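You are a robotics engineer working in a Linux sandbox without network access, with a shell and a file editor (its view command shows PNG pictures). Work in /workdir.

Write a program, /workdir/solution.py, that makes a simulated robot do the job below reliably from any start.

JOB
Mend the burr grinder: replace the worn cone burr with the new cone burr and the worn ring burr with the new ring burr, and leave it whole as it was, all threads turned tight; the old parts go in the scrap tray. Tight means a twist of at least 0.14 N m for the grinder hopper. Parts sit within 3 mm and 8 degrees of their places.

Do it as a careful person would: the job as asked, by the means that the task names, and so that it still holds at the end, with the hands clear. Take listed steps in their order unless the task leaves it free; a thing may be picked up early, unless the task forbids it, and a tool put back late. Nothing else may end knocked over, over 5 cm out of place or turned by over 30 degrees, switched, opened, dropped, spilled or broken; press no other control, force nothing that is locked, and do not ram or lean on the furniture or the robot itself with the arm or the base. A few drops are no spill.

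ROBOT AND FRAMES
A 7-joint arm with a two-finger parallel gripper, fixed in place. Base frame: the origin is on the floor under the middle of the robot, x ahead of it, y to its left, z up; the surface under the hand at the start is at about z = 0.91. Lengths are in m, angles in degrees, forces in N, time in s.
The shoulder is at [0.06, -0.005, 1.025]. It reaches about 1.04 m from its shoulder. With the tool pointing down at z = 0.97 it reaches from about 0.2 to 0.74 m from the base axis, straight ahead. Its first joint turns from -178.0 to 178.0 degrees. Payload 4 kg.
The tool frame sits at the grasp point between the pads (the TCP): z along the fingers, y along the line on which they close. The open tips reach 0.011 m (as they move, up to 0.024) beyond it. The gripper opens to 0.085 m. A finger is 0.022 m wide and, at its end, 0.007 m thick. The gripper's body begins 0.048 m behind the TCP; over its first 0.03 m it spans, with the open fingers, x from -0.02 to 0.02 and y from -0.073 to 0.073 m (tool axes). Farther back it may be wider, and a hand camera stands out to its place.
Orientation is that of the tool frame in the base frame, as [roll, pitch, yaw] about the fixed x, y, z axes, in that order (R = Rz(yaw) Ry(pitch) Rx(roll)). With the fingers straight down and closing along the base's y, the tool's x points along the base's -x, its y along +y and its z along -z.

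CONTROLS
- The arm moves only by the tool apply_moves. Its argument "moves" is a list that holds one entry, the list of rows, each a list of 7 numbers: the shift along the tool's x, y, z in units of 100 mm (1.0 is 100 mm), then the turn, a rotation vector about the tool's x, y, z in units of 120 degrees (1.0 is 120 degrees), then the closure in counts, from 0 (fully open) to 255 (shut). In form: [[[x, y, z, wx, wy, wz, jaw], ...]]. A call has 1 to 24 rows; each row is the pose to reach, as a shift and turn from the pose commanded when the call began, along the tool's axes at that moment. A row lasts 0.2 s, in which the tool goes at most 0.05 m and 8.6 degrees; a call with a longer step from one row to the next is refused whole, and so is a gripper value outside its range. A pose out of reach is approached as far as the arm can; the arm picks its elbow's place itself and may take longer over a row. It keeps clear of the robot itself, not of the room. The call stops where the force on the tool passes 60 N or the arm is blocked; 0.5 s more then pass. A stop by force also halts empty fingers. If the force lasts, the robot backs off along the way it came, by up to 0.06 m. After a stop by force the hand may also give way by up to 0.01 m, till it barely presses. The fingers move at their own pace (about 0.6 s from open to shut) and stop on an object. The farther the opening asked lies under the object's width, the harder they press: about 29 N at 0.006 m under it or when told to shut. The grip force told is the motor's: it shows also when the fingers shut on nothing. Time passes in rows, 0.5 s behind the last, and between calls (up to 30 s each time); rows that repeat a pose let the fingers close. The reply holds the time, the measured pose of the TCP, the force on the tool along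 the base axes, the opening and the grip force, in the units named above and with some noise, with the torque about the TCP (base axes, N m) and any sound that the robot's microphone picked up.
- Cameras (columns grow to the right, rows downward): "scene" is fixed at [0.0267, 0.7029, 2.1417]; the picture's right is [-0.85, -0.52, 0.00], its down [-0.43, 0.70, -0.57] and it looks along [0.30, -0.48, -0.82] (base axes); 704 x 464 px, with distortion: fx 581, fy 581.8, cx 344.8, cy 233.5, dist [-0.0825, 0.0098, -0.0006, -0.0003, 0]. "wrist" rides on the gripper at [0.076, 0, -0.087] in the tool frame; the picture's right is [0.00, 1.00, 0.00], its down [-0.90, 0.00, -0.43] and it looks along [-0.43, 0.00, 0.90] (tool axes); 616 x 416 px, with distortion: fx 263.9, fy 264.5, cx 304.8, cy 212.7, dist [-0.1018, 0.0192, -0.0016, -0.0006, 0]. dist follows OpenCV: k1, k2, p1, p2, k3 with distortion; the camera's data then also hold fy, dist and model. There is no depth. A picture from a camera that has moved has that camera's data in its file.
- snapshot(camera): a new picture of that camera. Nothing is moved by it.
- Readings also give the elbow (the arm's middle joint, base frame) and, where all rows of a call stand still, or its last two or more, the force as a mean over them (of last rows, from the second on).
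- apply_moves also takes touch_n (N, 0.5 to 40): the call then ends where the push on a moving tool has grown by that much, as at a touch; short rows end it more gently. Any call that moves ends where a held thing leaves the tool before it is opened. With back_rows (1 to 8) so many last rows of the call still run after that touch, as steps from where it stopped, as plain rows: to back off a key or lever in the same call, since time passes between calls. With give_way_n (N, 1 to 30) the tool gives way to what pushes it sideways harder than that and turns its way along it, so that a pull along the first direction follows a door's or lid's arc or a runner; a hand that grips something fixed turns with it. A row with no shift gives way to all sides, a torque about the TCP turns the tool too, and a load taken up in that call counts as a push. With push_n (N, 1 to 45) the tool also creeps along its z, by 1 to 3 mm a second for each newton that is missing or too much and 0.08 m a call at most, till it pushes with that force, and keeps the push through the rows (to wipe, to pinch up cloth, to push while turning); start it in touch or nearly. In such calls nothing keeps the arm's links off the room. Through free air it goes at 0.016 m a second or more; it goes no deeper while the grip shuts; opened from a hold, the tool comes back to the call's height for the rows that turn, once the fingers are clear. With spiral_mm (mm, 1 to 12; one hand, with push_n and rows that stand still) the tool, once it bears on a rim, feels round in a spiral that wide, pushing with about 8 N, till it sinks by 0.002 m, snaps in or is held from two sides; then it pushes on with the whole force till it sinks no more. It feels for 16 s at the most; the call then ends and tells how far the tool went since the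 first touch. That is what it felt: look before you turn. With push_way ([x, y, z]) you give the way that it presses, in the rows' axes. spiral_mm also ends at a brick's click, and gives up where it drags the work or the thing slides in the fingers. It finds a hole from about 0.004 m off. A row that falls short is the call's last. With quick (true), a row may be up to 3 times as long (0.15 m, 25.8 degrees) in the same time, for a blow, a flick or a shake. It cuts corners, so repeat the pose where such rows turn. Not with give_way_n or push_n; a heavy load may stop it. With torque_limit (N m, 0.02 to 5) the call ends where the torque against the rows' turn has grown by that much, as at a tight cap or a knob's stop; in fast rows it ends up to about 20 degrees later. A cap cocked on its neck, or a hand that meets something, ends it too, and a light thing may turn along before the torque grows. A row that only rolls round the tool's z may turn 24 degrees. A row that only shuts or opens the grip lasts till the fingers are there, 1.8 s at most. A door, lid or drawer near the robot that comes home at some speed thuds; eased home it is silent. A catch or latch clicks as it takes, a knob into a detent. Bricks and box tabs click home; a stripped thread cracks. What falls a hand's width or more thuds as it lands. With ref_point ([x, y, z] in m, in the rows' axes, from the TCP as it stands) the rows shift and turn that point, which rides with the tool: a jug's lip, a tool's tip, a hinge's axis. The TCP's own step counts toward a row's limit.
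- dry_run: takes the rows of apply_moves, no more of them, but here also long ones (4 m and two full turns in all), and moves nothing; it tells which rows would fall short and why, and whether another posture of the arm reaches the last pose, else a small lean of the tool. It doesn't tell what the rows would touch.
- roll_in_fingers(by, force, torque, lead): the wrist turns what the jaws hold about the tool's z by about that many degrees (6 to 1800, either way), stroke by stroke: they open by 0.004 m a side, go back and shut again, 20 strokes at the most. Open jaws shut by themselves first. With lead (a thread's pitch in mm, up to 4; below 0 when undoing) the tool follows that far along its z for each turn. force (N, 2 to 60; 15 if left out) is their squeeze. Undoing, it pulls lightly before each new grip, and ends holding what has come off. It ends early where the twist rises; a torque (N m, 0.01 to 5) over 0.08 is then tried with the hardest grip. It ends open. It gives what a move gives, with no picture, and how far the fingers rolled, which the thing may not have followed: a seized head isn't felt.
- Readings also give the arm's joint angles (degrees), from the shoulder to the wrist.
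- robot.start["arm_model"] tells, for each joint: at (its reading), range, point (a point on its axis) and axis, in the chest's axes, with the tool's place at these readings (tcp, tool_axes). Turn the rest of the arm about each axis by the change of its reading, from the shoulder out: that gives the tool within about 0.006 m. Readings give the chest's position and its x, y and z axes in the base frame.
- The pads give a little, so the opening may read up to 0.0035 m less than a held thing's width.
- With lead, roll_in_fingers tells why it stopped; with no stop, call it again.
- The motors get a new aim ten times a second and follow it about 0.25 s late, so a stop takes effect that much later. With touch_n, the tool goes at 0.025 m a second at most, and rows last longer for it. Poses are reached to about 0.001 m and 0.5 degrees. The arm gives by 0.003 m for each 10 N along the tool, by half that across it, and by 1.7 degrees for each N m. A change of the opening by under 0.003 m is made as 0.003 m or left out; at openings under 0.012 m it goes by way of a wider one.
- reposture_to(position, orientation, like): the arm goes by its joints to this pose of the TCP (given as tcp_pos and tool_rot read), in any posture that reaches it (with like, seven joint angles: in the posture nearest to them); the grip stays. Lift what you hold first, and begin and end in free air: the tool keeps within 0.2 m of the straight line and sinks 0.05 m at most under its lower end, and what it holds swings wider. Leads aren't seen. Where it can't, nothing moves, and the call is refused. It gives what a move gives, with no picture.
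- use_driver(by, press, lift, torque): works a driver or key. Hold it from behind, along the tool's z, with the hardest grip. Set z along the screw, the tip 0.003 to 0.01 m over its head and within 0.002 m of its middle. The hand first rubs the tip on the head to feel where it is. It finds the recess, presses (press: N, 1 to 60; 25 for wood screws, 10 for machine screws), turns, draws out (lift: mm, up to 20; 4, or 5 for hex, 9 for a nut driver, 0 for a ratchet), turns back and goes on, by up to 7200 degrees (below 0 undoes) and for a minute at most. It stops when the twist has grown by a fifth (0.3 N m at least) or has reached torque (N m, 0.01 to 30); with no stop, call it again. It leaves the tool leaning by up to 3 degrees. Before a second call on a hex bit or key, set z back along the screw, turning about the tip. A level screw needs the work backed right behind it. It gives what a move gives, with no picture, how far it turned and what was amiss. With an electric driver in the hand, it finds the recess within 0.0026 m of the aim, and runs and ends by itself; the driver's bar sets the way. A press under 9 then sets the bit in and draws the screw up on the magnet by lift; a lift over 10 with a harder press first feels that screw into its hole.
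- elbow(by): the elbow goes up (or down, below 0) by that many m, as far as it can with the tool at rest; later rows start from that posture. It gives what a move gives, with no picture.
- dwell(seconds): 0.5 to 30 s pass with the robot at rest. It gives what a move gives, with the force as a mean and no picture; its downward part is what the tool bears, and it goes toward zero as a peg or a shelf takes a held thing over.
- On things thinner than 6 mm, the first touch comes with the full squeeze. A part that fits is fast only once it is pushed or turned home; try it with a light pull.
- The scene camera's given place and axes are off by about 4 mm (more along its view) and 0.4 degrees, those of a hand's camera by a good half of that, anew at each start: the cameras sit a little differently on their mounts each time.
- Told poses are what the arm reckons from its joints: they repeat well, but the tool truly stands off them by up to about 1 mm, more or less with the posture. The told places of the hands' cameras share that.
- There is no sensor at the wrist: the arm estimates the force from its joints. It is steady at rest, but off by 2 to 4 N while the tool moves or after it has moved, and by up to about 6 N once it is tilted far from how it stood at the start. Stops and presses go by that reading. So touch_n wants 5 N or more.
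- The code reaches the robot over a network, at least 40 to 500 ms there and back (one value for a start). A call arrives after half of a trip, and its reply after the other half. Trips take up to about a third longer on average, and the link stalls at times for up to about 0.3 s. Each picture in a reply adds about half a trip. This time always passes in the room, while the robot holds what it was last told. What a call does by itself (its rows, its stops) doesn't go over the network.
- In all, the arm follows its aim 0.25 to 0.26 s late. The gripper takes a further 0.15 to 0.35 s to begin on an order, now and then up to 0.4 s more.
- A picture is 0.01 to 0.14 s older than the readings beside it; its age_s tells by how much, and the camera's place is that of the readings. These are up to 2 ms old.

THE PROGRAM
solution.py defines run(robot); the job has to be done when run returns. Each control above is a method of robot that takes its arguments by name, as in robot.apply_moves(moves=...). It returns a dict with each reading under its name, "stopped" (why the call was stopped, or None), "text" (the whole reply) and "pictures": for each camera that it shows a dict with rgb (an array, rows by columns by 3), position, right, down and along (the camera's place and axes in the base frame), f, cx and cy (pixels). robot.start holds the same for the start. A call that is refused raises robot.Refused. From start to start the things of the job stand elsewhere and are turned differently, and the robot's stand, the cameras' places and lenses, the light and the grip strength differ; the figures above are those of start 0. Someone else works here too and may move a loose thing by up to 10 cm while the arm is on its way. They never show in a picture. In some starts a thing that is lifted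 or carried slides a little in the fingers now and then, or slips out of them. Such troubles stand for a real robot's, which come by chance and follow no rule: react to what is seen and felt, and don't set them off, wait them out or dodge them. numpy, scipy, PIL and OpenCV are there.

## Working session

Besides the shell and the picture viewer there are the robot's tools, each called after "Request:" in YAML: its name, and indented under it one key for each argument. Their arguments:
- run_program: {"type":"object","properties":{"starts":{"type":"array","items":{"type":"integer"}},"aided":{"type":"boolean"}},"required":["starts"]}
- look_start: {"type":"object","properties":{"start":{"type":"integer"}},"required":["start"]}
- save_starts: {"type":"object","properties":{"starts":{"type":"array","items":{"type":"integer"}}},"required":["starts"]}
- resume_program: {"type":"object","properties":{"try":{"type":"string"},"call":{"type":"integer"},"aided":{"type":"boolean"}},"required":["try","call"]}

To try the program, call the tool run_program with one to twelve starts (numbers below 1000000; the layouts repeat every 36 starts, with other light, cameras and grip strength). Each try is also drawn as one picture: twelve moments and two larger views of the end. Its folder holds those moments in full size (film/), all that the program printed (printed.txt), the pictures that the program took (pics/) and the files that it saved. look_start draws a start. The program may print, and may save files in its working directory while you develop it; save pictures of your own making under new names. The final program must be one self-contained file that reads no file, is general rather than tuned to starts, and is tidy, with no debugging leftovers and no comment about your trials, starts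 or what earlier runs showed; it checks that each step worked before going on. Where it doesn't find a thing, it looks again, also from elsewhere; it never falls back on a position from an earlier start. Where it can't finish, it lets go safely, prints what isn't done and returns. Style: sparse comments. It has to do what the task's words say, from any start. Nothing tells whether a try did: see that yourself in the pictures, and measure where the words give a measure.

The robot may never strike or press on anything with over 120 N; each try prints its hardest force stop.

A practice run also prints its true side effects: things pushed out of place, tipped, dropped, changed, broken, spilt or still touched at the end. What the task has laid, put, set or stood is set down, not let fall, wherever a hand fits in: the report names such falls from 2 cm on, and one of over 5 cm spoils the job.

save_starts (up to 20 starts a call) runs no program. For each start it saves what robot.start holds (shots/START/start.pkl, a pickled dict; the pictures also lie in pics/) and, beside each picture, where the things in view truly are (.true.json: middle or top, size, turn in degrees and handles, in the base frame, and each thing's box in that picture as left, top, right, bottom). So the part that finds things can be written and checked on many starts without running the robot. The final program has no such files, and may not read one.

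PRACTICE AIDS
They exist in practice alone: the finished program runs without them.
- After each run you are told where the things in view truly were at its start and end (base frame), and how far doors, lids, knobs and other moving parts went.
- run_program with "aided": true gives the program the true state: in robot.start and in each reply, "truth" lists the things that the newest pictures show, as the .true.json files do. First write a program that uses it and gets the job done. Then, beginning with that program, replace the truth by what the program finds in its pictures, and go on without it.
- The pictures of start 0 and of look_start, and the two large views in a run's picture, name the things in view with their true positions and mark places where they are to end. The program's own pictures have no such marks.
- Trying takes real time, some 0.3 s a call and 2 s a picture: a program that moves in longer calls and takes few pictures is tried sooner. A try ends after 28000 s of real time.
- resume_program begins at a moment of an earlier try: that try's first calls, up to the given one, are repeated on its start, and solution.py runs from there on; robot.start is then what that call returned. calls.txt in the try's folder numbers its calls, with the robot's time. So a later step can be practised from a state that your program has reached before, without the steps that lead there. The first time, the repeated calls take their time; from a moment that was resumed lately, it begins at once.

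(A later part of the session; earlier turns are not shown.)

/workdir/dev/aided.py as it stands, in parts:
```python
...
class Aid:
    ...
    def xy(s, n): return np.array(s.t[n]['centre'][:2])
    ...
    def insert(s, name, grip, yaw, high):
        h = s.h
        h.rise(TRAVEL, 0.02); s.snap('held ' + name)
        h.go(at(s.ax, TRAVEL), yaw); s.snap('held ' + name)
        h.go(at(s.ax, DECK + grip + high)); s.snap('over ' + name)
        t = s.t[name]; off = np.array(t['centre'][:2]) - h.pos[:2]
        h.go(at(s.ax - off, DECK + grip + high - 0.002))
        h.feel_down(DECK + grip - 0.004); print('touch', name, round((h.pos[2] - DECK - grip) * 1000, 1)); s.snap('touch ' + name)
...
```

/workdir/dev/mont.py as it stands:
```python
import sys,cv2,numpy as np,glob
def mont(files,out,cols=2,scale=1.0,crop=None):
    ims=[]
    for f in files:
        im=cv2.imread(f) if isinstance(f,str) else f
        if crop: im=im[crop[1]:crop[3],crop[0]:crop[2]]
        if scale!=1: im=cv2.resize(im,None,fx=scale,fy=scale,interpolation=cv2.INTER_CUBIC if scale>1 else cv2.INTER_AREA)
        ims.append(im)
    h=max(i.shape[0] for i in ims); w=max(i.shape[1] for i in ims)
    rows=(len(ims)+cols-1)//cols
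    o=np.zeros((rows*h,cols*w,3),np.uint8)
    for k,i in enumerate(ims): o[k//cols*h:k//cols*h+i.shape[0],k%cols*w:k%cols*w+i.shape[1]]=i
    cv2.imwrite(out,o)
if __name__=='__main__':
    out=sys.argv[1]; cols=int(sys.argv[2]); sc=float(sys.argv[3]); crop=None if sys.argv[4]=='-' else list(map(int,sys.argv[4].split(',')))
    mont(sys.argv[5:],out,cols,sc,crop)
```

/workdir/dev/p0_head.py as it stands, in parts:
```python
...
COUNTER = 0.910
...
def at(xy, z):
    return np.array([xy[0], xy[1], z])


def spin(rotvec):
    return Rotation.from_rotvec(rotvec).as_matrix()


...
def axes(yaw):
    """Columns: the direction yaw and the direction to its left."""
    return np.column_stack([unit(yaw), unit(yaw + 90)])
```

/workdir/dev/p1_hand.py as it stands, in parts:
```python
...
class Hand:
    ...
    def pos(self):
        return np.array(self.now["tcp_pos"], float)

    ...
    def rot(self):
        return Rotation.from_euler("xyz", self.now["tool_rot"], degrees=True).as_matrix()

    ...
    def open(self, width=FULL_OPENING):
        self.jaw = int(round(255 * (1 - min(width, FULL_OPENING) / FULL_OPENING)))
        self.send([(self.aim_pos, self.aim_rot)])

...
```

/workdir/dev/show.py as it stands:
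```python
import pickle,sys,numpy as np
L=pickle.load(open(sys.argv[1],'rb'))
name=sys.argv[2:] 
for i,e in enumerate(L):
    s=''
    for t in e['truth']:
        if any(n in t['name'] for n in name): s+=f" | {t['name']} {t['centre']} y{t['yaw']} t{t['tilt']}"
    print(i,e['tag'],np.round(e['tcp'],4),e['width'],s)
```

```bash
cd /workdir; python dev/show.py runs/013_start7/log.pkl "new ring" | grep -n "new ring burr \[" | sed -n '/local new ring/,$p' | head -24 | cut -c1-150; grep -h -E "^cone|^touch new cone|name': 'new cone" runs/01[23]*/printed.txt | grep -v inhand | cut -c1-170 | head -40; grep -h "STOP" runs/013*/printed.txt | cut -c1-170
```

```text
55:54 local new ring burr [0.4688 0.3341 1.1049] 0.0852  | new ring burr [0.469, 0.334, 0.923] y-35.0 t0
56:55 local new ring burr [0.4697 0.3333 1.1051] 0.0852  | new ring burr [0.469, 0.334, 0.923] y-35.0 t0
57:56 local new ring burr [0.4692 0.3336 1.1052] 0.0852  | new ring burr [0.469, 0.334, 0.923] y-35.0 t0
58:57 local new ring burr [0.4693 0.3333 1.1054] 0.0852  | new ring burr [0.469, 0.334, 0.923] y-35.0 t0
59:58 near new ring burr [0.4693 0.3337 1.0099] 0.0701  | new ring burr [0.469, 0.334, 0.923] y-35.0 t0
60:59 at new ring burr [0.4713 0.3354 0.9503] 0.0716  | new ring burr [0.491, 0.383, 0.923] y-33.0 t0
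61:60 gripped new ring burr [0.4687 0.3342 0.9439] 0.0  | new ring burr [0.474, 0.362, 0.932] y12.0 t90
62:61 held new ring burr [0.4689 0.3341 1.1692] 0.0  | new ring burr [0.474, 0.361, 0.932] y12.0 t90
63:62 held new ring burr [0.4912 0.3894 0.9592] 0.0  | new ring burr [0.474, 0.36, 0.932] y11.0 t90
64:63 stood new ring burr [0.4902 0.3896 0.9393] 0.0696  | new ring burr [0.461, 0.337, 0.932] y-5.0 t90
65:64 x [0.4896 0.3896 1.1051] 0.0852  | new ring burr [0.461, 0.337, 0.932] y-5.0 t90
66:65 local new ring burr [0.4614 0.3372 1.105 ] 0.0852  | new ring burr [0.461, 0.337, 0.932] y-5.0 t90
67:66 local new ring burr [0.461  0.3375 1.105 ] 0.0852  | new ring burr [0.461, 0.337, 0.932] y-5.0 t90
68:67 local new ring burr [0.461  0.3375 1.1054] 0.0852  | new ring burr [0.461, 0.337, 0.932] y-5.0 t90
69:68 local new ring burr [0.461  0.3371 1.1054] 0.0852  | new ring burr [0.461, 0.337, 0.932] y-5.0 t90
70:69 near new ring burr [0.4609 0.3374 1.0094] 0.0703  | new ring burr [0.461, 0.337, 0.932] y-5.0 t90
71:70 at new ring burr [0.4604 0.337  0.9414] 0.0703  | new ring burr [0.461, 0.337, 0.932] y-5.0 t90
72:71 gripped new ring burr [0.4612 0.3375 0.9422] 0.0252  | new ring burr [0.461, 0.337, 0.932] y-45.0 t89
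73:72 held new ring burr [0.4609 0.3368 1.1692] 0.0252  | new ring burr [0.461, 0.336, 1.159] y-45.0 t89
74:73 held new ring burr [0.4494 0.0996 1.1707] 0.0252  | new ring burr [0.449, 0.1, 1.16] y-90.0 t89
75:74 over new ring burr [0.4498 0.0999 1.1325] 0.0256  | new ring burr [0.45, 0.1, 1.126] y-90.0 t90
76:75 touch new ring burr [0.4506 0.1003 1.1112] 0.0264  | new ring burr [0.451, 0.099, 1.126] y-90.0 t89
77:76 spiral [0.4502 0.1034 1.111 ] 0.0264  | new ring burr [0.45, 0.102, 1.126] y-90.0 t89
78:77 after ring [0.451  0.1032 1.1265] 0.0852  | new ring burr [0.506, 0.265, 0.923] y161.0 t0
touch new cone burr 15.2
cone 3 -1.1
{'name': 'new cone burr', 'centre': [0.45, 0.0, 1.082], 'size': [0.024, 0.028, 0.044], 'yaw': 95.0, 'tilt': 0, 'foot_top_z': [1.06, 1.104]}
touch new cone burr -0.0
cone 0 -0.0
{'name': 'new cone burr', 'centre': [0.55, 0.1, 1.082], 'size': [0.024, 0.028, 0.044], 'yaw': 157.0, 'tilt': 0, 'foot_top_z': [1.06, 1.104]}
touch new cone burr -3.7
cone 0 -36.4
{'name': 'new cone burr', 'centre': [0.476, 0.379, 0.932], 'size': [0.024, 0.028, 0.044], 'yaw': -92.0, 'tilt': 0, 'foot_top_z': [0.91, 0.954]}
touch new cone burr 17.6
cone 7 1.3
{'name': 'new cone burr', 'centre': [0.6, 0.1, 1.082], 'size': [0.024, 0.028, 0.044], 'yaw': 25.0, 'tilt': 0, 'foot_top_z': [1.06, 1.104]}
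touch new cone burr 16.4
cone 4 0.3
{'name': 'new cone burr', 'centre': [0.45, -0.05, 1.082], 'size': [0.024, 0.028, 0.044], 'yaw': 27.0, 'tilt': 0, 'foot_top_z': [1.06, 1.104]}
touch new cone burr 20.2
cone 4 10.4
{'name': 'new cone burr', 'centre': [0.389, -0.389, 1.082], 'size': [0.024, 0.028, 0.044], 'yaw': -79.0, 'tilt': 0, 'foot_top_z': [1.06, 1.104]}
touch new cone burr 9.9
cone 0 -0.6
{'name': 'new cone burr', 'centre': [0.6, 0.05, 1.082], 'size': [0.024, 0.028, 0.044], 'yaw': 140.0, 'tilt': 0, 'foot_top_z': [1.06, 1.104]}
touch new cone burr 24.6
cone 11 24.7
{'name': 'new cone burr', 'centre': [0.284, 0.445, 1.075], 'size': [0.024, 0.028, 0.044], 'yaw': -65.0, 'tilt': 114, 'foot_top_z': [1.051, 1.099]}
touch new cone burr -1.4
cone 0 -1.4
{'name': 'new cone burr', 'centre': [0.45, 0.1, 1.082], 'size': [0.024, 0.028, 0.044], 'yaw': 23.0, 'tilt': 0, 'foot_top_z': [1.06, 1.104]}
touch new cone burr -1.7
cone 0 -1.8
{'name': 'new cone burr', 'centre': [0.354, -0.283, 1.082], 'size': [0.024, 0.028, 0.044], 'yaw': -127.0, 'tilt': 0, 'foot_top_z': [1.06, 1.104]}
touch new cone burr -4.8
cone 0 -23.7
{'name': 'new cone burr', 'centre': [0.534, -0.307, 0.92], 'size': [0.024, 0.028, 0.044], 'yaw': 74.0, 'tilt': 98, 'foot_top_z': [0.899, 0.941]}
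!! STOP 228.7 stopped in row 4: the held thing left the tool; the commanded pose is now the measured one [0.4996, 0.0003, 1.1445] 0.058
!! STOP 199.2 stopped in row 6: the held thing left the tool; the commanded pose is now the measured one [0.4094, -0.0862, 1.17] 0.0
!! STOP 241.2 stopped in row 4: the held thing left the tool; the commanded pose is now the measured one [0.4714, 0.3778, 1.0261] 0.0
!! STOP 310.2 stopped in row 3: it sank and bears again, or is held from two sides; the commanded pose is now the measured one [0.4506, 0.0978, 1.1033] 0.0431
!! STOP 340.1 stopped in row 6: the held thing left the tool; the commanded pose is now the measured one [0.6395, -0.1495, 1.061] 0.0
!! STOP 177.1 stopped in row 4: the held thing left the tool; the commanded pose is now the measured one [0.3187, 0.4611, 1.1696] 0.0
!! STOP 221.5 stopped in row 8: the held thing left the tool; the commanded pose is now the measured one [0.4684, -0.2814, 1.099] 0.0
!! STOP 282.6 stopped in row 3: it sank and bears again, or is held from two sides; the commanded pose is now the measured one [0.2811, -0.352, 1.0995] 0.0432
!! STOP 311.2 stopped in row 5: the held thing left the tool; the commanded pose is now the measured one [-0.0353, -0.3888, 1.0379] 0.0064
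```

```bash
cd /workdir; python - <<'E'
import pickle,glob,numpy as np,json
for s in range(36):
    d=pickle.load(open(f'shots/{s}/start.pkl','rb'))
    t=[t for f in glob.glob(f'shots/{s}/**/*.true.json',recursive=True) for t in (lambda j: j if isinstance(j,list) else j.get('things',[]))(json.load(open(f)))]
    h=[x for x in t if x['name']=='grinder hopper']
    g=[x for x in t if x['name']=='burr grinder']
    print(s,np.round(d['tcp_pos'][:2],2),h[0]['centre'][:2] if h else None,g[0]['yaw']+90 if g else None, round(float(np.linalg.norm(np.subtract(h[0]['centre'][:2],d['tcp_pos'][:2]))),2) if h else None,end=' ; ' if s%2==0 else '\n')
E
```

```text
0 [ 0.48 -0.14] [0.5, 0.05] 0.0 0.2 ; 1 [0.5  0.02] [0.45, 0.0] 0.0 0.05
2 [ 0.49 -0.08] [0.45, 0.1] 0.0 0.19 ; 3 [ 0.49 -0.11] [0.55, 0.1] 0.0 0.22
4 [0.37 0.04] [0.45, 0.05] 0.0 0.08 ; 5 [0.37 0.03] [0.6, 0.05] 0.0 0.23
6 [0.33 0.16] [0.318, 0.46] 45.0 0.3 ; 7 [ 0.49 -0.1 ] [0.45, 0.1] 0.0 0.2
8 [ 0.37 -0.03] [0.354, -0.283] -45.0 0.25 ; 9 [0.37 0.04] [0.283, -0.354] -45.0 0.41
10 [0.49 0.09] [0.55, 0.1] 0.0 0.06 ; 11 [ 0.48 -0.12] [0.354, -0.354] -45.0 0.27
12 [ 0.37 -0.01] [0.55, -0.05] 0.0 0.18 ; 13 [0.37 0.01] [0.5, 0.0] 0.0 0.13
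14 [ 0.49 -0.11] [0.45, 0.1] 0.0 0.22 ; 15 [0.49 0.08] [0.424, 0.354] 45.0 0.28
16 [ 0.49 -0.1 ] [0.45, 0.1] 0.0 0.21 ; 17 [0.37 0.  ] [0.5, 0.0] 0.0 0.13
18 [ 0.48 -0.13] [0.45, 0.05] 0.0 0.18 ; 19 [0.5  0.02] [0.45, 0.0] 0.0 0.05
20 [0.49 0.07] [0.6, 0.1] 0.0 0.11 ; 21 [ 0.37 -0.02] [0.5, -0.05] 0.0 0.13
22 [ 0.49 -0.09] [0.45, 0.1] 0.0 0.2 ; 23 [ 0.37 -0.02] [0.45, -0.05] 0.0 0.08
24 [ 0.49 -0.11] [0.5, 0.1] 0.0 0.21 ; 25 [0.37 0.04] [0.45, 0.05] 0.0 0.08
26 [0.37 0.02] [0.55, 0.05] 0.0 0.18 ; 27 [ 0.49 -0.1 ] [0.45, 0.1] 0.0 0.2
28 [0.37 0.02] [0.45, 0.0] 0.0 0.08 ; 29 [0.49 0.09] [0.451, 0.098] -1.0 0.04
30 [0.49 0.08] [0.45, 0.05] 0.0 0.05 ; 31 [0.49 0.08] [0.45, 0.05] 0.0 0.05
32 [ 0.37 -0.02] [0.46, -0.318] -45.0 0.31 ; 33 [0.37 0.01] [0.5, 0.0] 0.0 0.13
34 [ 0.37 -0.03] [0.5, -0.05] 0.0 0.13 ; 35 [ 0.49 -0.1 ] [0.389, -0.389] -45.0 0.3
```

```bash
cd /workdir; python - <<'E'
import pickle,cv2,sys
sys.path.insert(0,'dev')
from mont import mont
ims=[]
for s in (9,32,6):
    L=pickle.load(open(f'runs/013_start{s}/log.pkl','rb'))
    ims+=[cv2.resize(L[i]['pic']['rgb'][:,:,::-1],(616,416)) for i in (0,1,2,3,4)]
mont(ims,'v/a.png',5,0.55)
E
```

```text
(no output)
```

View /workdir/v/a.png

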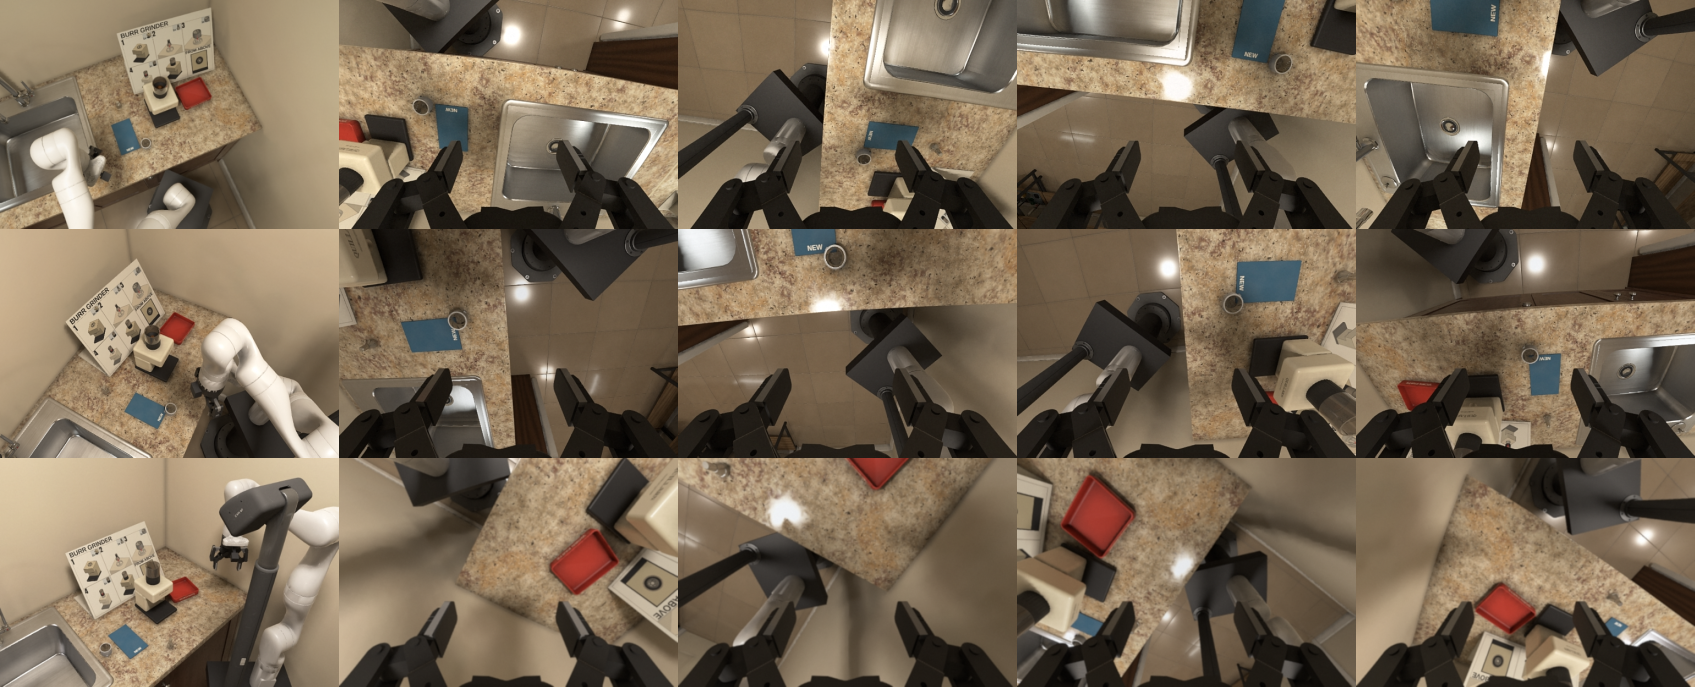

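```bash
cd /workdir; cat > dev/p2_view.py <<'E'


# ---------------------------------------------------------------- pictures

class View:
    """One picture with its camera; a hand camera is corrected by the shared mount error."""

    def __init__(self, picture, tool=None, mount=None):
        self.rgb = np.asarray(picture["rgb"], np.float32)
        self.told_rot = np.array([picture["right"], picture["down"], picture["along"]], float)
        self.told_pos = np.array(picture["position"], float)
        self.matrix = np.array([[picture["f"], 0, picture["cx"]],
                                [0, picture.get("fy", picture["f"]), picture["cy"]], [0, 0, 1]], float)
        self.dist = np.array(picture.get("dist", [0] * 5), float)
        self.tool = tool
        self.adjust(np.zeros(6) if mount is None else mount)

    def adjust(self, mount):
        self.pos = self.told_pos + self.told_rot.T @ mount[:3]
        self.rot = spin(mount[3:]) @ self.told_rot

    def pixels(self, points):
        c = (np.asarray(points) - self.pos) @ self.rot.T
        depth = np.maximum(c[..., 2], 1e-3)
        x, y = c[..., 0] / depth, c[..., 1] / depth
        r2 = np.minimum(x * x + y * y, 2.5)
        k1, k2, p1, p2, k3 = self.dist
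        gain = 1 + r2 * (k1 + r2 * (k2 + r2 * k3))
        u = x * gain + np.clip(2 * p1 * x * y + p2 * (r2 + 2 * x * x), -0.1, 0.1)
        v = y * gain + np.clip(p1 * (r2 + 2 * y * y) + 2 * p2 * x * y, -0.1, 0.1)
        return np.stack([u * self.matrix[0, 0] + self.matrix[0, 2], v * self.matrix[1, 1] + self.matrix[1, 2]], -1)
E
cat > dev/lib.py <<'E'
import pickle,glob,sys,time
sys.path.insert(0,'/workdir/dev')
from mont import mont
for _f in sorted(glob.glob('/workdir/dev/p[0-9]_*.py')): exec(compile(open(_f).read(),_f,'exec'))
STARTS=[1,2,5,6,7,8,9,10,20,23,35]
def load(s): return pickle.load(open(glob.glob(f'/workdir/runs/01[23]_start{s}/log.pkl')[0],'rb'))
def T(e,n):
    r=[t for t in e['truth'] if t['name']==n]
    return r[0] if r else None
def tagged(L,tag): return [e for e in L if e['tag']==tag]
def crop(v,p,half,size=130):
    u=v.pixels(np.array(p)); s=size/(2*half*v.matrix[0,0]/np.linalg.norm(np.array(p)-v.pos))
    M=np.array([[s,0,size/2-s*u[0]],[0,s,size/2-s*u[1]]])
    return cv2.warpAffine(v.rgb[:,:,::-1],M,(size,size),flags=cv2.INTER_CUBIC).clip(0,255).astype(np.uint8)
E
python - <<'E'
exec(open('dev/lib.py').read())
ims=[]
for s in STARTS:
    L=load(s); n='new cone burr'
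    es=tagged(L,'local '+n)[:4]+[tagged(L,t+n)[0] for t in ('near ','at ','gripped ')]+tagged(L,'over '+n)[:1]+tagged(L,'at worn cone')[:1]
    for e in es:
        ims.append(crop(View(e['pic']),T(e,n if 'worn' not in e['tag'] else 'worn cone burr')['centre'],0.035,140))
mont(ims,'v/a.png',9)
E
```

```text
(no output)
```

View /workdir/v/a.png

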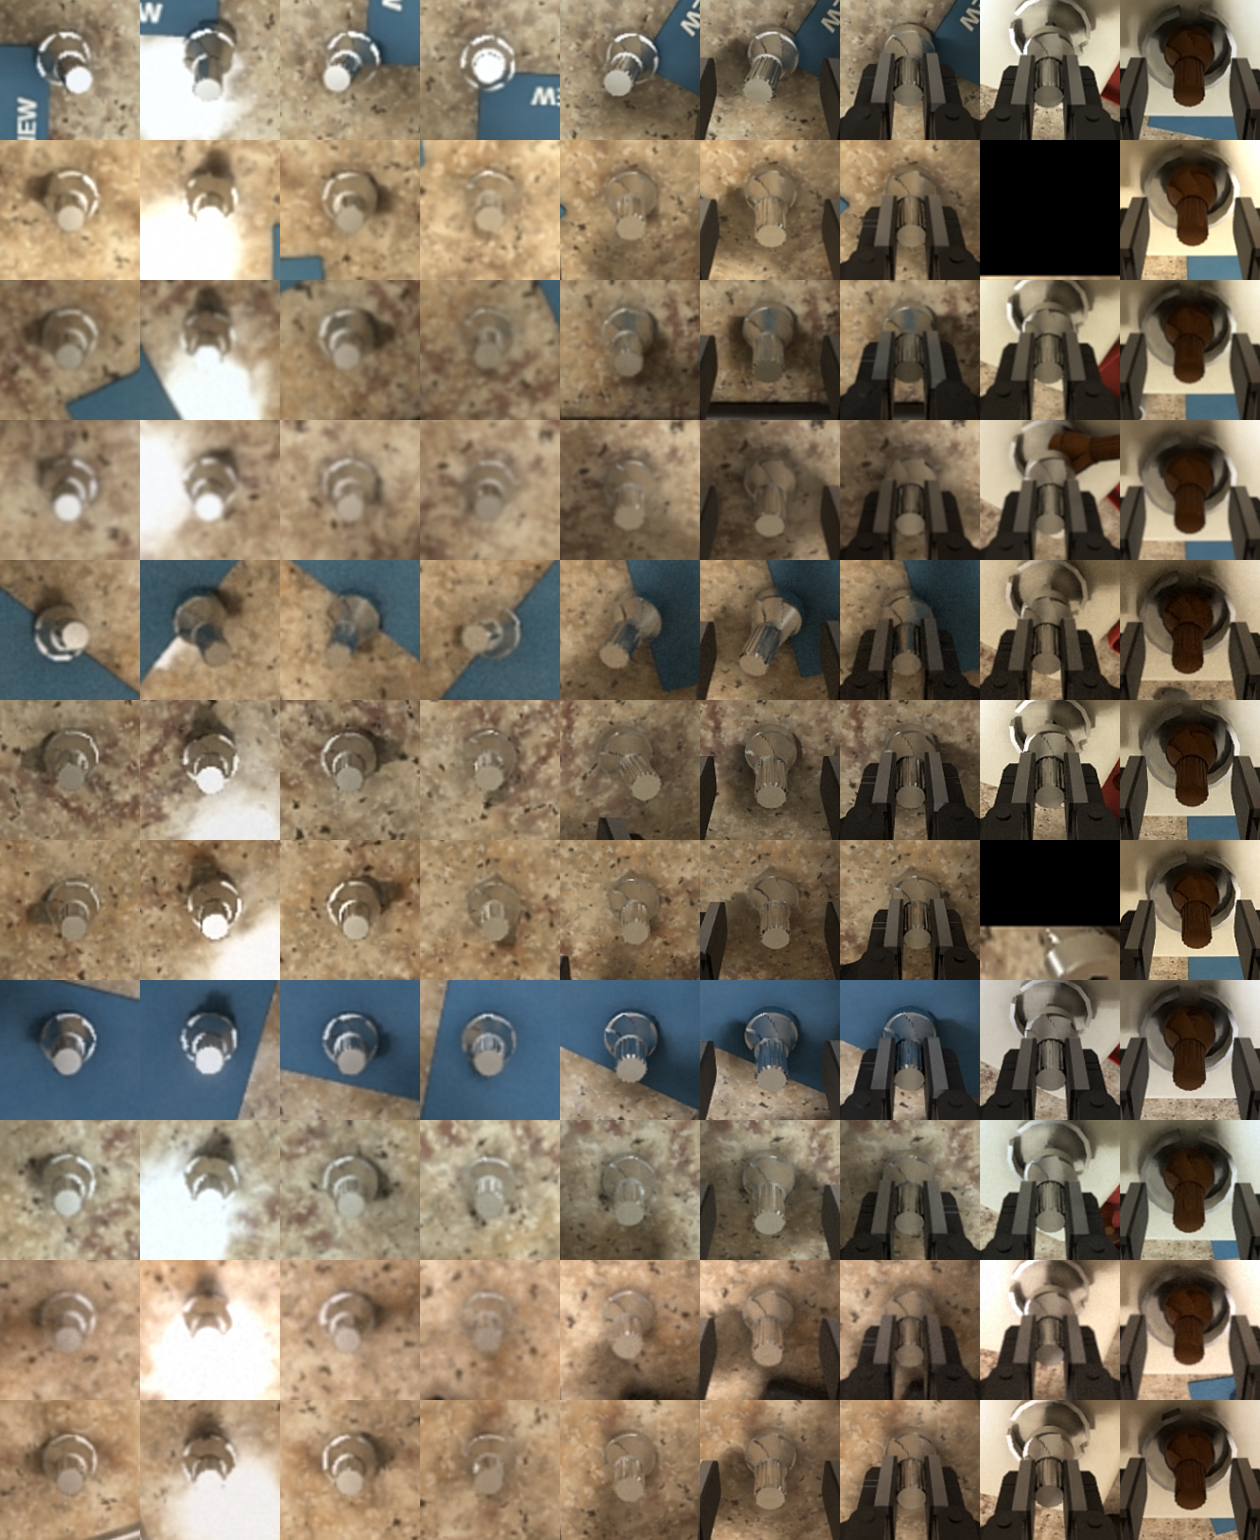

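```bash
cd /workdir; python - <<'E'
exec(open('dev/lib.py').read())
L=load(5)
ims=[]
for e in [tagged(L,'survey')[3],tagged(L,'near new cone burr')[0],tagged(L,'near new ring burr')[0],tagged(L,'over new ring burr')[0]]:
    v=View(e['pic']); im=e['pic']['rgb'][:,:,::-1].copy()
    w=e['width']/2
    for s in (-1,1):
        pts=np.array([[.012,s*(w-.002),.024],[.012,s*(w+.010),.024],[.013,s*(w+.014),-.012],[.02,s*(w+.04),-.03],[.03,s*.09,-.055],[.03,s*0.0,-.055],[0,s*0,-.045],[-.012,s*(w-.012),-.045],[-.012,s*(w-.002),-.015],[-.012,s*(w-.002),.024]])
        u=v.pixels(e['tcp']+pts@e['rot'].T)
        cv2.polylines(im,[np.int32(u)],True,(0,255,0),1)
    ims.append(im)
mont(ims,'v/a.png',2)
E
```

```text
(no output)
```

View /workdir/v/a.png

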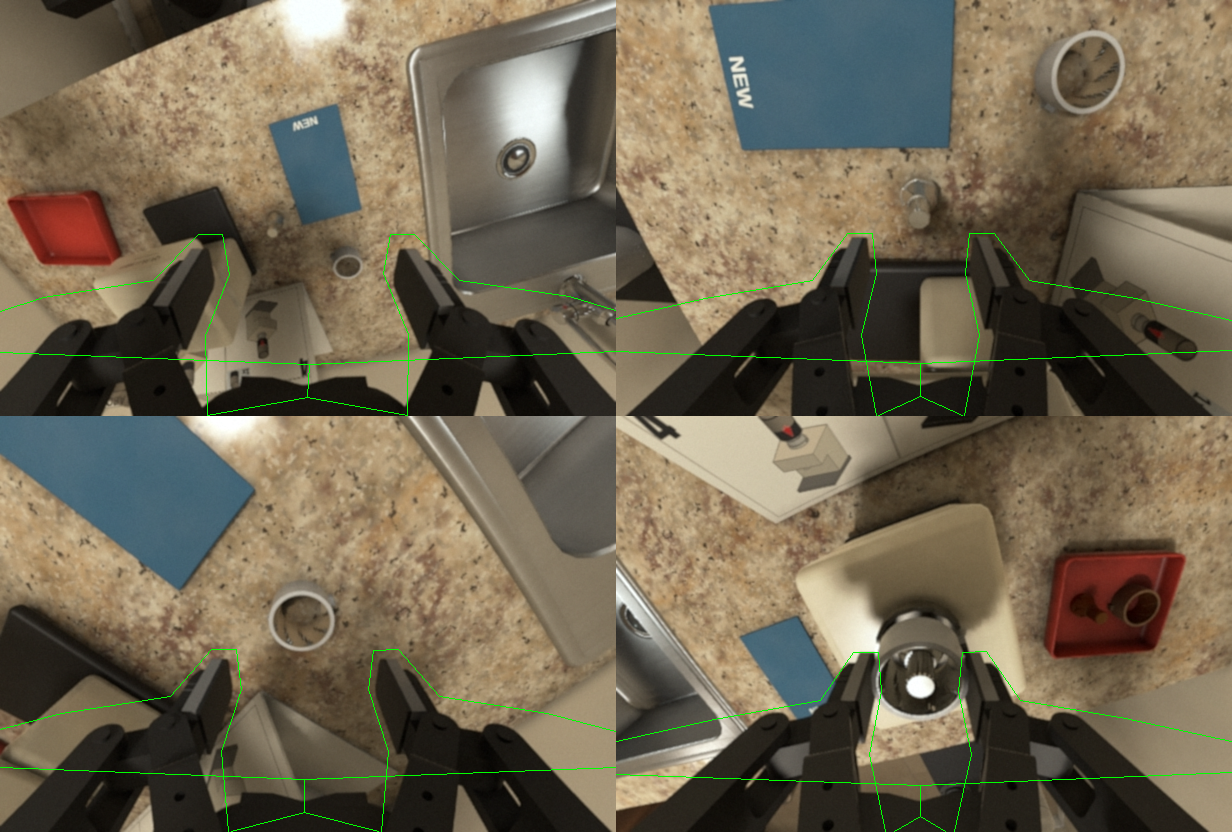

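```bash
cd /workdir; cat > dev/p2_view.py <<'E'


# ---------------------------------------------------------------- pictures

def blur(image, sigma):
    return cv2.GaussianBlur(image, (0, 0), sigma)


def sample(image, pixels):
    """Values of the image at any array of pixel positions; zero outside."""
    flat = np.clip(pixels, -100, 1e4).astype(np.float32).reshape(-1, 2)
    padded = np.resize(flat, (len(flat) // 1000 + 1, 1000, 2))
    values = cv2.remap(image, padded, None, cv2.INTER_LINEAR).reshape(-1, *image.shape[2:])
    return values[:len(flat)].reshape(pixels.shape[:-1] + image.shape[2:])


class View:
    """A picture, its camera, and which of its pixels the gripper leaves clear."""

    def __init__(self, picture, hand=None):
        self.rgb = np.asarray(picture["rgb"], np.float32)
        self.log = np.log(self.rgb + 12)
        self.told_rot = np.array([picture["right"], picture["down"], picture["along"]], float)
        self.told_pos = np.array(picture["position"], float)
        self.focal = np.array([picture["f"], picture.get("fy", picture["f"])])
        self.middle = np.array([picture["cx"], picture["cy"]])
        self.dist = np.array(picture.get("dist", [0] * 5), float)
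        self.correct(np.zeros(6))
        self.clear = np.zeros(self.rgb.shape[:2], np.float32)
        self.clear[2:-2, 2:-2] = 1
        if hand:
            self.hide_gripper(hand.pos, hand.rot, hand.width / 2)

    def hide_gripper(self, pos, rot, half):
        outline = np.array([[-.012, half - .012, -.045], [-.012, half - .002, -.015], [-.012, half - .002, .024],
                            [.012, half - .001, .024], [.012, half + .010, .024], [.013, half + .014, -.012],
                            [.020, half + .040, -.030], [.020, .090, -.060], [-.030, .090, -.070]])
        for side in (1, -1):
            cv2.fillPoly(self.clear, [np.int32(self.pixels(pos + outline * [1, side, 1] @ rot.T))], 0)
        self.clear[int(self.pixels(pos + rot @ [0.02, 0, -0.048])[1]):] = 0

    def correct(self, mount):
        """Applies the camera's error on its mount: a shift and a turn, in its own axes."""
        self.pos = self.told_pos + self.told_rot.T @ mount[:3]
        self.rot = spin(mount[3:]) @ self.told_rot

    def pixels(self, points):
        c = (np.asarray(points) - self.pos) @ self.rot.T
        depth = np.maximum(c[..., 2], 1e-3)
        x, y = np.clip(c[..., 0] / depth, -3, 3), np.clip(c[..., 1] / depth, -3, 3)
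        r2 = x * x + y * y
        k1, k2, p1, p2, k3 = self.dist
        near = np.minimum(r2, 3)
        gain = 1 + near * (k1 + near * (k2 + near * k3))
        u = x * gain + 2 * p1 * x * y + p2 * (r2 + 2 * x * x)
        v = y * gain + 2 * p2 * x * y + p1 * (r2 + 2 * y * y)
        return np.stack([u, v], -1) * self.focal + self.middle

    def onto(self, points, z):
        """Where the rays through these points meet the level z."""
        rays = points - self.pos
        return self.pos + rays * ((z - self.pos[2]) / np.minimum(rays[..., 2:], -1e-3))

    def sees(self, points):
        return sample(self.clear, self.pixels(points)) > 0.99

    def colours(self, points):
        return sample(self.rgb, self.pixels(points))


class Grid:
    """A square raster on a level plane."""

    def __init__(self, middle, half, step, z=COUNTER):
        self.step, self.z = step, z
        self.origin = np.asarray(middle)[:2] - half
        ticks = np.arange(int(2 * half / step) + 1) * step
        x, y = np.meshgrid(self.origin[0] + ticks, self.origin[1] + ticks)
        self.points = np.dstack([x, y, np.full_like(x, z)])
        self.xy = self.points[..., :2]

    def cells(self, points):
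        return (np.asarray(points)[..., :2] - self.origin) / self.step

    def texture(self, view):
        """The view laid on the plane: its fine detail, its colours and where it is usable."""
        pixels = view.pixels(self.points)
        log = sample(view.log, pixels)
        usable = (sample(view.clear, pixels) > 0.99) & (log.min(2) < np.log(250))
        weight = usable.astype(np.float32)
        grey = log.mean(2)
        detail = (blur(grey, 0.6) - blur(grey * weight, 2.5) / (blur(weight, 2.5) + 1e-6)) * weight
        return detail, log, usable


def calibrate(views):
    """The hand camera's mount error, from patches of the counter that several views share."""
    grid = Grid(np.mean([v.pos for v in views], 0), 0.35, 0.0015)
    flats = [grid.texture(v) for v in views]
    size, reach, pairs = 10, 7, []
    for (i, (a, _, ok_a)), (j, (b, _, ok_b)) in combinations(enumerate(flats), 2):
        both = cv2.erode(np.uint8(ok_a & ok_b), np.ones((2 * size + 5,) * 2), borderValue=0)
        here, there = [], []
        for r, c in product(range(size + reach, len(a) - size - reach, 16), repeat=2):
            if not both[r, c]:
                continue
            wide = size + reach
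            score = cv2.matchTemplate(b[r - wide:r + wide + 1, c - wide:c + wide + 1],
                                      a[r - size:r + size + 1, c - size:c + size + 1], cv2.TM_CCOEFF_NORMED)
            _, best, _, (x, y) = cv2.minMaxLoc(score)
            if best < 0.7 or min(x, y) == 0 or max(x, y) == 2 * reach:
                continue
            lines = np.array([score[y, x - 1:x + 2], score[y - 1:y + 2, x]])
            bend = 2 * best - lines[:, 0] - lines[:, 2]
            if bend.min() > 0.04:
                shift = np.array([x, y]) - reach + (lines[:, 2] - lines[:, 0]) / (2 * bend)
                here.append(grid.points[r, c])
                there.append(grid.points[r, c] + at(shift * grid.step, 0))
        if here:
            pairs.append([(views[k], (np.array(p) - views[k].pos) @ views[k].rot.T) for k, p in ((i, here), (j, there))])

    def misfit(mount):
        for view in views:
            view.correct(mount)
        gaps = [(a.onto(a.pos + p @ a.rot, COUNTER) - b.onto(b.pos + q @ b.rot, COUNTER))[:, :2].ravel()
                for (a, p), (b, q) in pairs]
        return np.concatenate(gaps + [mount * np.repeat([0.15, 0.07], 3)]) / 0.0003

    mount = least_squares(misfit, np.zeros(6), loss="soft_l1", x_scale=0.001).x
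    mount = least_squares(misfit, mount, loss="cauchy", x_scale=0.001).x
    calibrate.res = misfit(mount)
    return mount
E
cat >> dev/lib.py <<'E'
class H:
    def __init__(s,e): s.pos,s.rot,s.width=e['tcp'],e['rot'],e['width']
def V(e,m=None):
    v=View(e['pic'],H(e) if e['pic']['rgb'].shape[1]<700 else None)
    if m is not None: v.correct(m)
    return v
E
python - <<'E'
exec(open('dev/lib.py').read())
np.set_printoptions(precision=2,suppress=True,linewidth=200)
M={}
for s in STARTS:
    L=load(s)
    sets={'first':tagged(L,'first'),'survey4':tagged(L,'survey')[3:7],'hop':tagged(L,'hopper'),'local':tagged(L,'local new ring burr')[:4],'all':tagged(L,'survey')[3:7]+tagged(L,'hopper')+tagged(L,'worn')[:4]}
    for k,es in sets.items():
        if s not in (1,6,9) and k!='all': continue
        t=time.time(); m=calibrate([V(e) for e in es]); r=calibrate.res*0.3
        print(s,k,m[:3]*1000,np.degrees(m[3:]),len(r)//2,'med %.2f'%np.median(abs(r)),'%.1fs'%(time.time()-t))
    M[s]=m
pickle.dump(M,open('dev/mounts.pkl','wb'))
E
```

```text
1 first [  1.05 -83.7  346.8 ] [ 1.49 -0.94 -0.04] 573 med 0.23 0.7s
1 survey4 [ 11.38  15.65 -56.  ] [ 0.12  2.8  -5.68] 912 med 0.24 0.5s
1 hop [ 3.84 -8.32 42.17] [ 0.13  0.97 -1.87] 612 med 0.14 0.5s
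1 local [-1.87 -1.64 17.05] [ 0.15 -1.05  2.26] 502 med 0.14 0.4s
1 all [1.13 1.45 0.38] [ 0.15 -0.09  0.34] 5992 med 0.23 4.4s
2 all [-0.54  1.1  -0.16] [ 0.19 -0.12 -0.  ] 5355 med 0.26 3.9s
5 all [ 0.62  2.78 -0.62] [ 0.08 -0.14  0.02] 6108 med 0.20 4.1s
6 first [ 12.21 -20.85  82.79] [ 0.24  4.72 -9.92] 895 med 0.19 0.7s
6 survey4 [38.05  6.95 -0.03] [  0.17  12.15 -25.25] 1045 med 0.37 0.5s
6 hop [  0.61 -35.1  142.8 ] [ 0.19 -0.09 -0.04] 545 med 0.18 0.5s
6 local [  5.2  -11.43  53.22] [ 0.16  1.81 -3.79] 627 med 0.22 0.4s
6 all [ 0.24 -2.4  -1.06] [ 0.2  -0.1  -0.05] 6520 med 0.51 4.2s
7 all [ 1.63 -0.75  1.18] [-0.2  -0.05 -0.12] 5306 med 0.21 4.3s
8 all [0.52 1.74 2.83] [0.04 0.08 0.01] 5902 med 0.28 4.2s
9 first [-9.99 -2.01 -0.86] [ 0.17 -2.54  5.16] 928 med 0.20 0.6s
9 survey4 [  0.34   9.3  -54.04] [ 0.18  0.67 -1.51] 1021 med 0.25 0.4s
9 hop [ -1.45 -22.44  87.17] [ 0.14 -0.02 -0.09] 524 med 0.16 0.5s
9 local [-2.44 -0.98 -8.48] [ 0.15 -0.14  0.09] 637 med 0.19 0.4s
9 all [-2.   -1.32 -7.53] [ 0.17 -0.01 -0.15] 6798 med 0.29 4.1s
10 all [0.58 1.2  2.61] [-0.   -0.03  0.02] 6647 med 0.38 4.4s
20 all [ 0.4  -0.65  1.6 ] [ 0.12 -0.08  0.17] 5507 med 0.22 4.2s
23 all [ 0.53  1.39 -2.02] [ 0.14 -0.23  0.21] 6929 med 0.25 4.2s
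35 all [ 0.23  0.59 -0.84] [ 0.12 -0.08  0.  ] 6347 med 0.28 4.1s
```

```bash
cd /workdir; python - <<'E'
import re
s=open('dev/p2_view.py').read()
a=s.index("    def misfit(mount):")
s=s[:a]+'''    def misfit(x):
        for view, shift in zip(views, x[6:].reshape(-1, 2)):
            view.correct(x[:6], shift)
        gaps = []
        for (a, p), (b, q) in pairs:
            seen = (a.onto(a.pos + p @ a.rot, COUNTER) - b.pos) @ b.rot.T
            gaps.append((seen[:, :2] / seen[:, 2:] - q[:, :2] / q[:, 2:]).ravel() / 0.0007)
        return np.concatenate(gaps)

    spread = np.r_[[0.001] * 3, [0.002] * 3, [0.0002] * 2 * len(views)]
    x = np.zeros(len(spread))
    for limit in (20, 3, 1.5):
        weight = 1 / np.hypot(1, misfit(x) / limit) ** 2
        x = least_squares(lambda x: np.r_[misfit(x) * weight, x / spread], x, x_scale=spread, max_nfev=6).x
    calibrate.res = misfit(x); calibrate.x=x
    return x[:6]
'''
s=s.replace('''    def correct(self, mount):
        """Applies the camera's error on its mount: a shift and a turn, in its own axes."""
        self.pos = self.told_pos + self.told_rot.T @ mount[:3]''','''    def correct(self, mount, shift=(0, 0)):
        """Applies the camera's error on its mount (shift and turn, in its own axes) and the arm's."""
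        self.pos = self.told_pos + self.told_rot.T @ mount[:3] + at(shift, 0)''')
open('dev/p2_view.py','w').write(s)
E
python - <<'E'
exec(open('dev/lib.py').read())
np.set_printoptions(precision=2,suppress=True,linewidth=200)
M={}
for s in (1,6,9,10):
    L=load(s)
    if s==1: print({k:v for k,v in L[3]['pic'].items() if k!='rgb'})
    sets={'first':tagged(L,'first'),'survey4':tagged(L,'survey')[3:7],'hop':tagged(L,'hopper'),'worn':tagged(L,'worn')[:4],'local':tagged(L,'local new ring burr')[:4]}
    for k,es in sets.items():
        t=time.time(); m=calibrate([V(e) for e in es]); r=calibrate.res*0.0007*264
        print(s,k,m[:3]*1000,np.degrees(m[3:]),calibrate.x[6:]*1000,len(r)//2,'med %.2f px'%np.median(abs(r)),'%.1fs'%(time.time()-t))
E
```

```text
{'position': array([ 0.55, -0.03,  1.27]), 'right': array([-0.68, -0.74, -0.01]), 'down': array([-0.67,  0.61,  0.43]), 'along': array([-0.32,  0.3 , -0.9 ]), 'f': 263.9, 'cx': 304.8, 'cy': 212.7, 'fy': 264.5, 'dist': array([-0.1 ,  0.02, -0.  , -0.  ,  0.  ]), 'model': 'radial', 'age_s': 0.032}
1 first [1.38 1.35 0.37] [0.16 0.04 0.04] [-0.1  -0.07  0.08  0.04 -0.08 -0.09  0.1   0.13] 570 med 0.16 px 1.1s
1 survey4 [1.52 1.42 0.26] [0.15 0.05 0.05] [-0.12 -0.1   0.08 -0.21  0.23  0.11 -0.19  0.21] 909 med 0.09 px 0.5s
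1 hop [1.51 1.49 0.46] [0.13 0.05 0.05] [-0.11  0.01  0.1  -0.08 -0.08  0.01  0.1   0.06] 609 med 0.11 px 0.5s
1 worn [1.45 1.44 0.27] [0.14 0.04 0.04] [-0.09  0.01  0.09  0.06 -0.2  -0.12  0.2   0.04] 412 med 0.12 px 0.5s
1 local [1.27 1.4  0.2 ] [0.15 0.03 0.04] [ 0.03  0.01 -0.05  0.02  0.05 -0.05 -0.03  0.02] 499 med 0.16 px 0.4s
6 first [ 0.96 -2.34 -0.62] [ 0.19 -0.    0.02] [-0.07  0.16 -0.06 -0.08  0.06 -0.04  0.07 -0.04] 892 med 0.13 px 0.6s
6 survey4 [ 0.73 -2.34 -0.67] [0.18 0.02 0.01] [ 0.36 -0.67  0.28  0.54 -0.13  0.15 -0.51 -0.02] 1042 med 0.15 px 0.6s
6 hop [ 0.59 -2.83 -0.26] [ 0.24 -0.09 -0.04] [-0.27  0.08 -0.09 -0.08  0.14 -0.21  0.22  0.22] 542 med 0.19 px 0.6s
6 worn [ 0.34 -2.45 -0.47] [ 0.21 -0.09 -0.04] [-0.24  0.04  0.1   0.09  0.07  0.11  0.07 -0.24] 402 med 0.23 px 0.5s
6 local [ 0.58 -2.01 -0.65] [ 0.15 -0.02 -0.01] [ 0.2  -0.07 -0.06 -0.01  0.11  0.16 -0.26 -0.07] 624 med 0.18 px 0.4s
9 first [-2.04 -2.54 -0.66] [ 0.15 -0.05 -0.06] [ 0.09 -0.08 -0.12  0.1   0.18 -0.08 -0.16  0.06] 925 med 0.12 px 0.5s
9 survey4 [-2.03 -2.8  -0.79] [ 0.19 -0.05 -0.04] [-0.26 -0.13  0.34 -0.07 -0.03  0.18 -0.05  0.02] 1018 med 0.10 px 0.5s
9 hop [-1.81 -2.63 -1.06] [ 0.16 -0.03 -0.04] [-0.07  0.14  0.06 -0.09 -0.01  0.09  0.02 -0.13] 521 med 0.13 px 0.6s
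9 worn [-1.94 -2.67 -0.5 ] [ 0.16 -0.04 -0.07] [ 0.24 -0.09 -0.17 -0.11  0.06  0.04 -0.12  0.15] 408 med 0.16 px 0.7s
9 local [-2.15 -2.32 -0.57] [ 0.14 -0.07 -0.09] [-0.15 -0.11  0.02  0.19  0.13 -0.04 -0.01 -0.04] 634 med 0.13 px 0.6s
10 first [0.75 1.47 0.17] [ 0.01 -0.03  0.01] [-0.1   0.05 -0.01 -0.09  0.01 -0.05  0.09  0.09] 845 med 0.21 px 0.9s
10 survey4 [0.72 1.72 0.63] [-0.01 -0.    0.03] [ 0.27 -0.28  0.06  0.17  0.02  0.13 -0.35 -0.03] 970 med 0.10 px 0.5s
10 hop [0.27 1.24 0.07] [ 0.06 -0.06 -0.02] [-0.09 -0.24  0.34  0.24 -0.39 -0.01  0.14  0.01] 660 med 0.13 px 0.7s
10 worn [ 0.74  1.94 -0.03] [-0.03 -0.03  0.04] [-0.1  -0.08  0.03  0.19  0.03 -0.14  0.03  0.03] 455 med 0.28 px 0.4s
10 local [0.53 1.33 0.28] [ 0.01 -0.03 -0.  ] [ 0.09 -0.06 -0.12  0.23 -0.08 -0.29  0.11  0.12] 563 med 0.16 px 0.4s
```

```bash
cd /workdir; cat > dev/t2.py <<'E'
exec(open('dev/lib.py').read())
def ground(views,grid,sig=1.6):
    flats=[grid.texture(v) for v in views]
    best=np.full((len(views),)+grid.xy.shape[:2],np.nan,np.float32)
    for (i,(a,la,oa)),(j,(b,lb,ob)) in combinations(enumerate(flats),2):
        ok=oa&ob
        num=blur((a-b)**2,sig); den=blur(a*a+b*b,sig)
        c=np.float32(2*0.008**2)
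        D=(num+c)/(den+c)
        D[~ok]=np.nan
        best[i]=np.fmin(best[i],D); best[j]=np.fmin(best[j],D)
    return best,flats
if __name__=='__main__':
  ims=[]
  for s in (1,2,6,7,9,10,23):
    L=load(s); n='new cone burr'
    es=tagged(L,'local '+n)[:4]; vs=[V(e) for e in es]; calibrate(vs)
    g=Grid(T(es[0],n)['centre'],0.08,0.001)
    B,fl=ground(vs,g)
    for k in range(4): ims.append(np.uint8(np.clip(np.exp(fl[k][1])-12,0,255))[:,:,::-1])
    for k in range(4):
        im=cv2.cvtColor(np.uint8(np.clip(np.nan_to_num(B[k]),0,1)*255),cv2.COLOR_GRAY2BGR); im[np.isnan(B[k])]=(90,0,0); ims.append(im)
  mont(ims,'v/a.png',8,1.1)
E
python dev/t2.py
```

```text
(no output)
```

View /workdir/v/a.png

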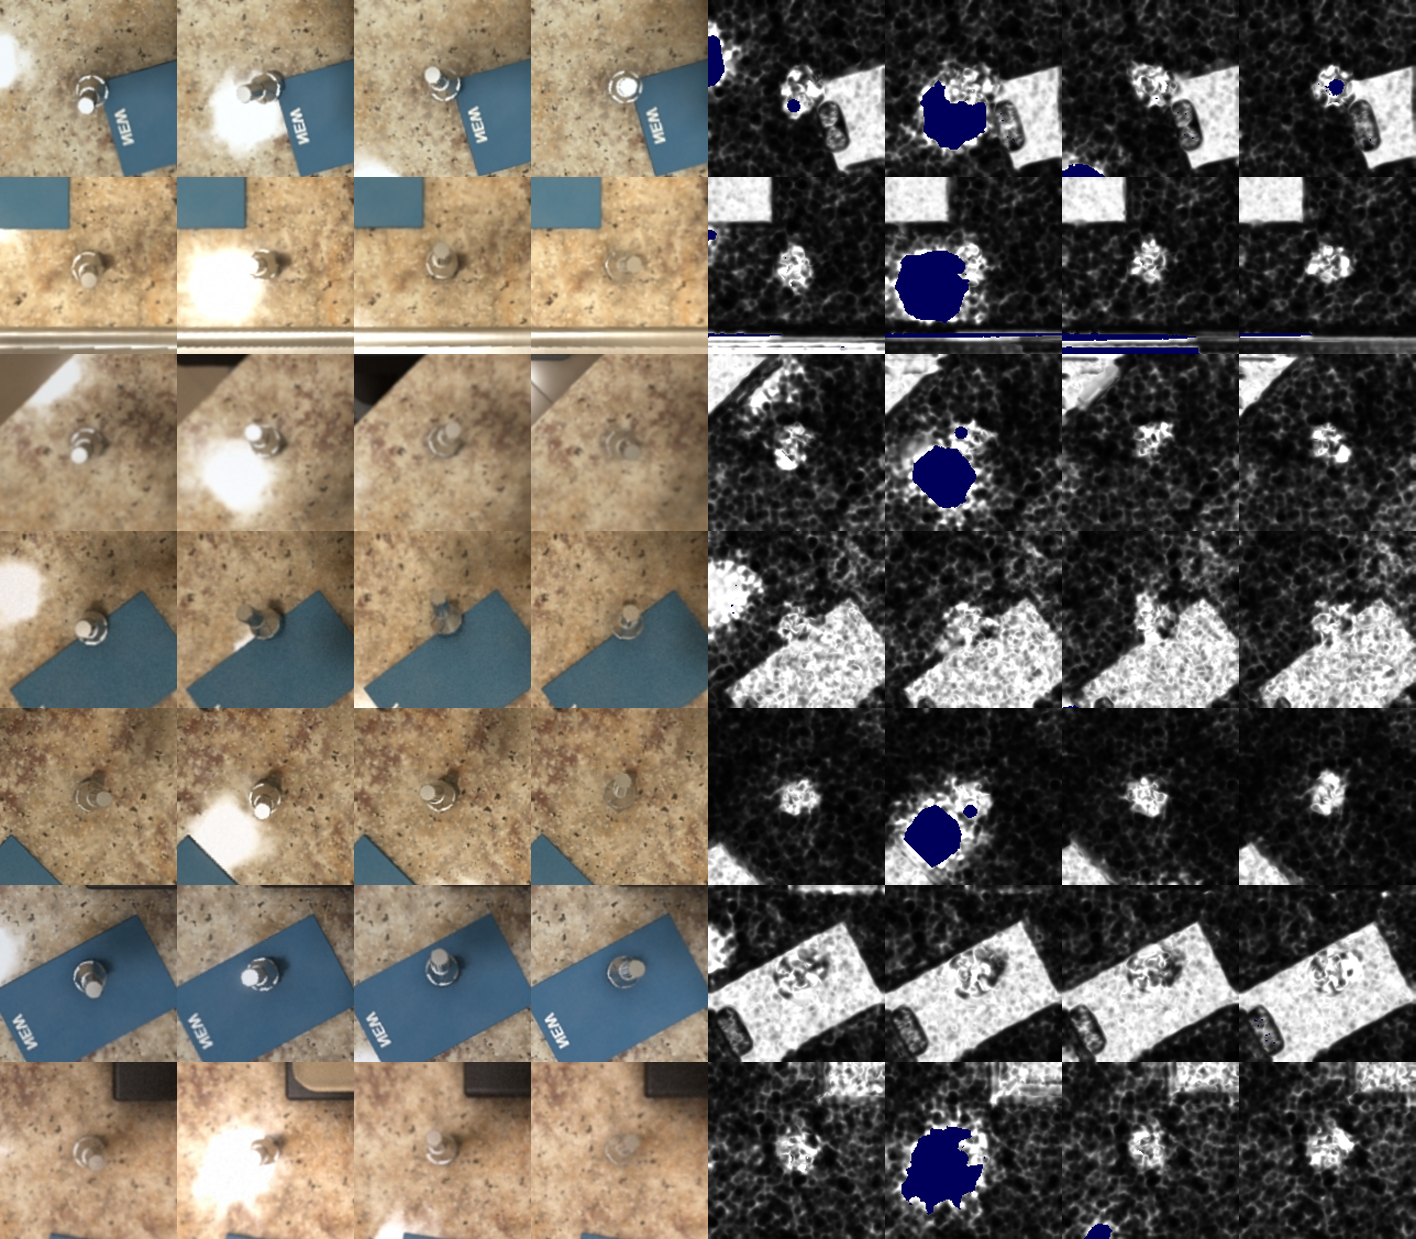

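```bash
cd /workdir; python - <<'E'
exec(open('dev/lib.py').read())
ims=[]
for s in (1,6,8,10,23):
    L=load(s)
    for tag,k,z,half in (('hopper',1,1.09,.07),('worn',0,1.075,.045),('worn',4,1.075,.045),('bare',0,1.07,.045),('after cone',0,1.075,.045),('over new ring burr',0,1.095,.05),('after ring',0,1.075,.045)):
        e=tagged(L,tag)[k]; ax=T(tagged(L,'worn')[0],'worn ring burr')['centre'][:2]
        ims.append(crop(V(e),[*ax,z],half,220))
mont(ims,'v/a.png',7)
E
```

```text
Traceback (most recent call last):
  File "<stdin>", line 7, in <module>
  File "<string>", line 12, in crop
AttributeError: 'View' object has no attribute 'matrix'
```

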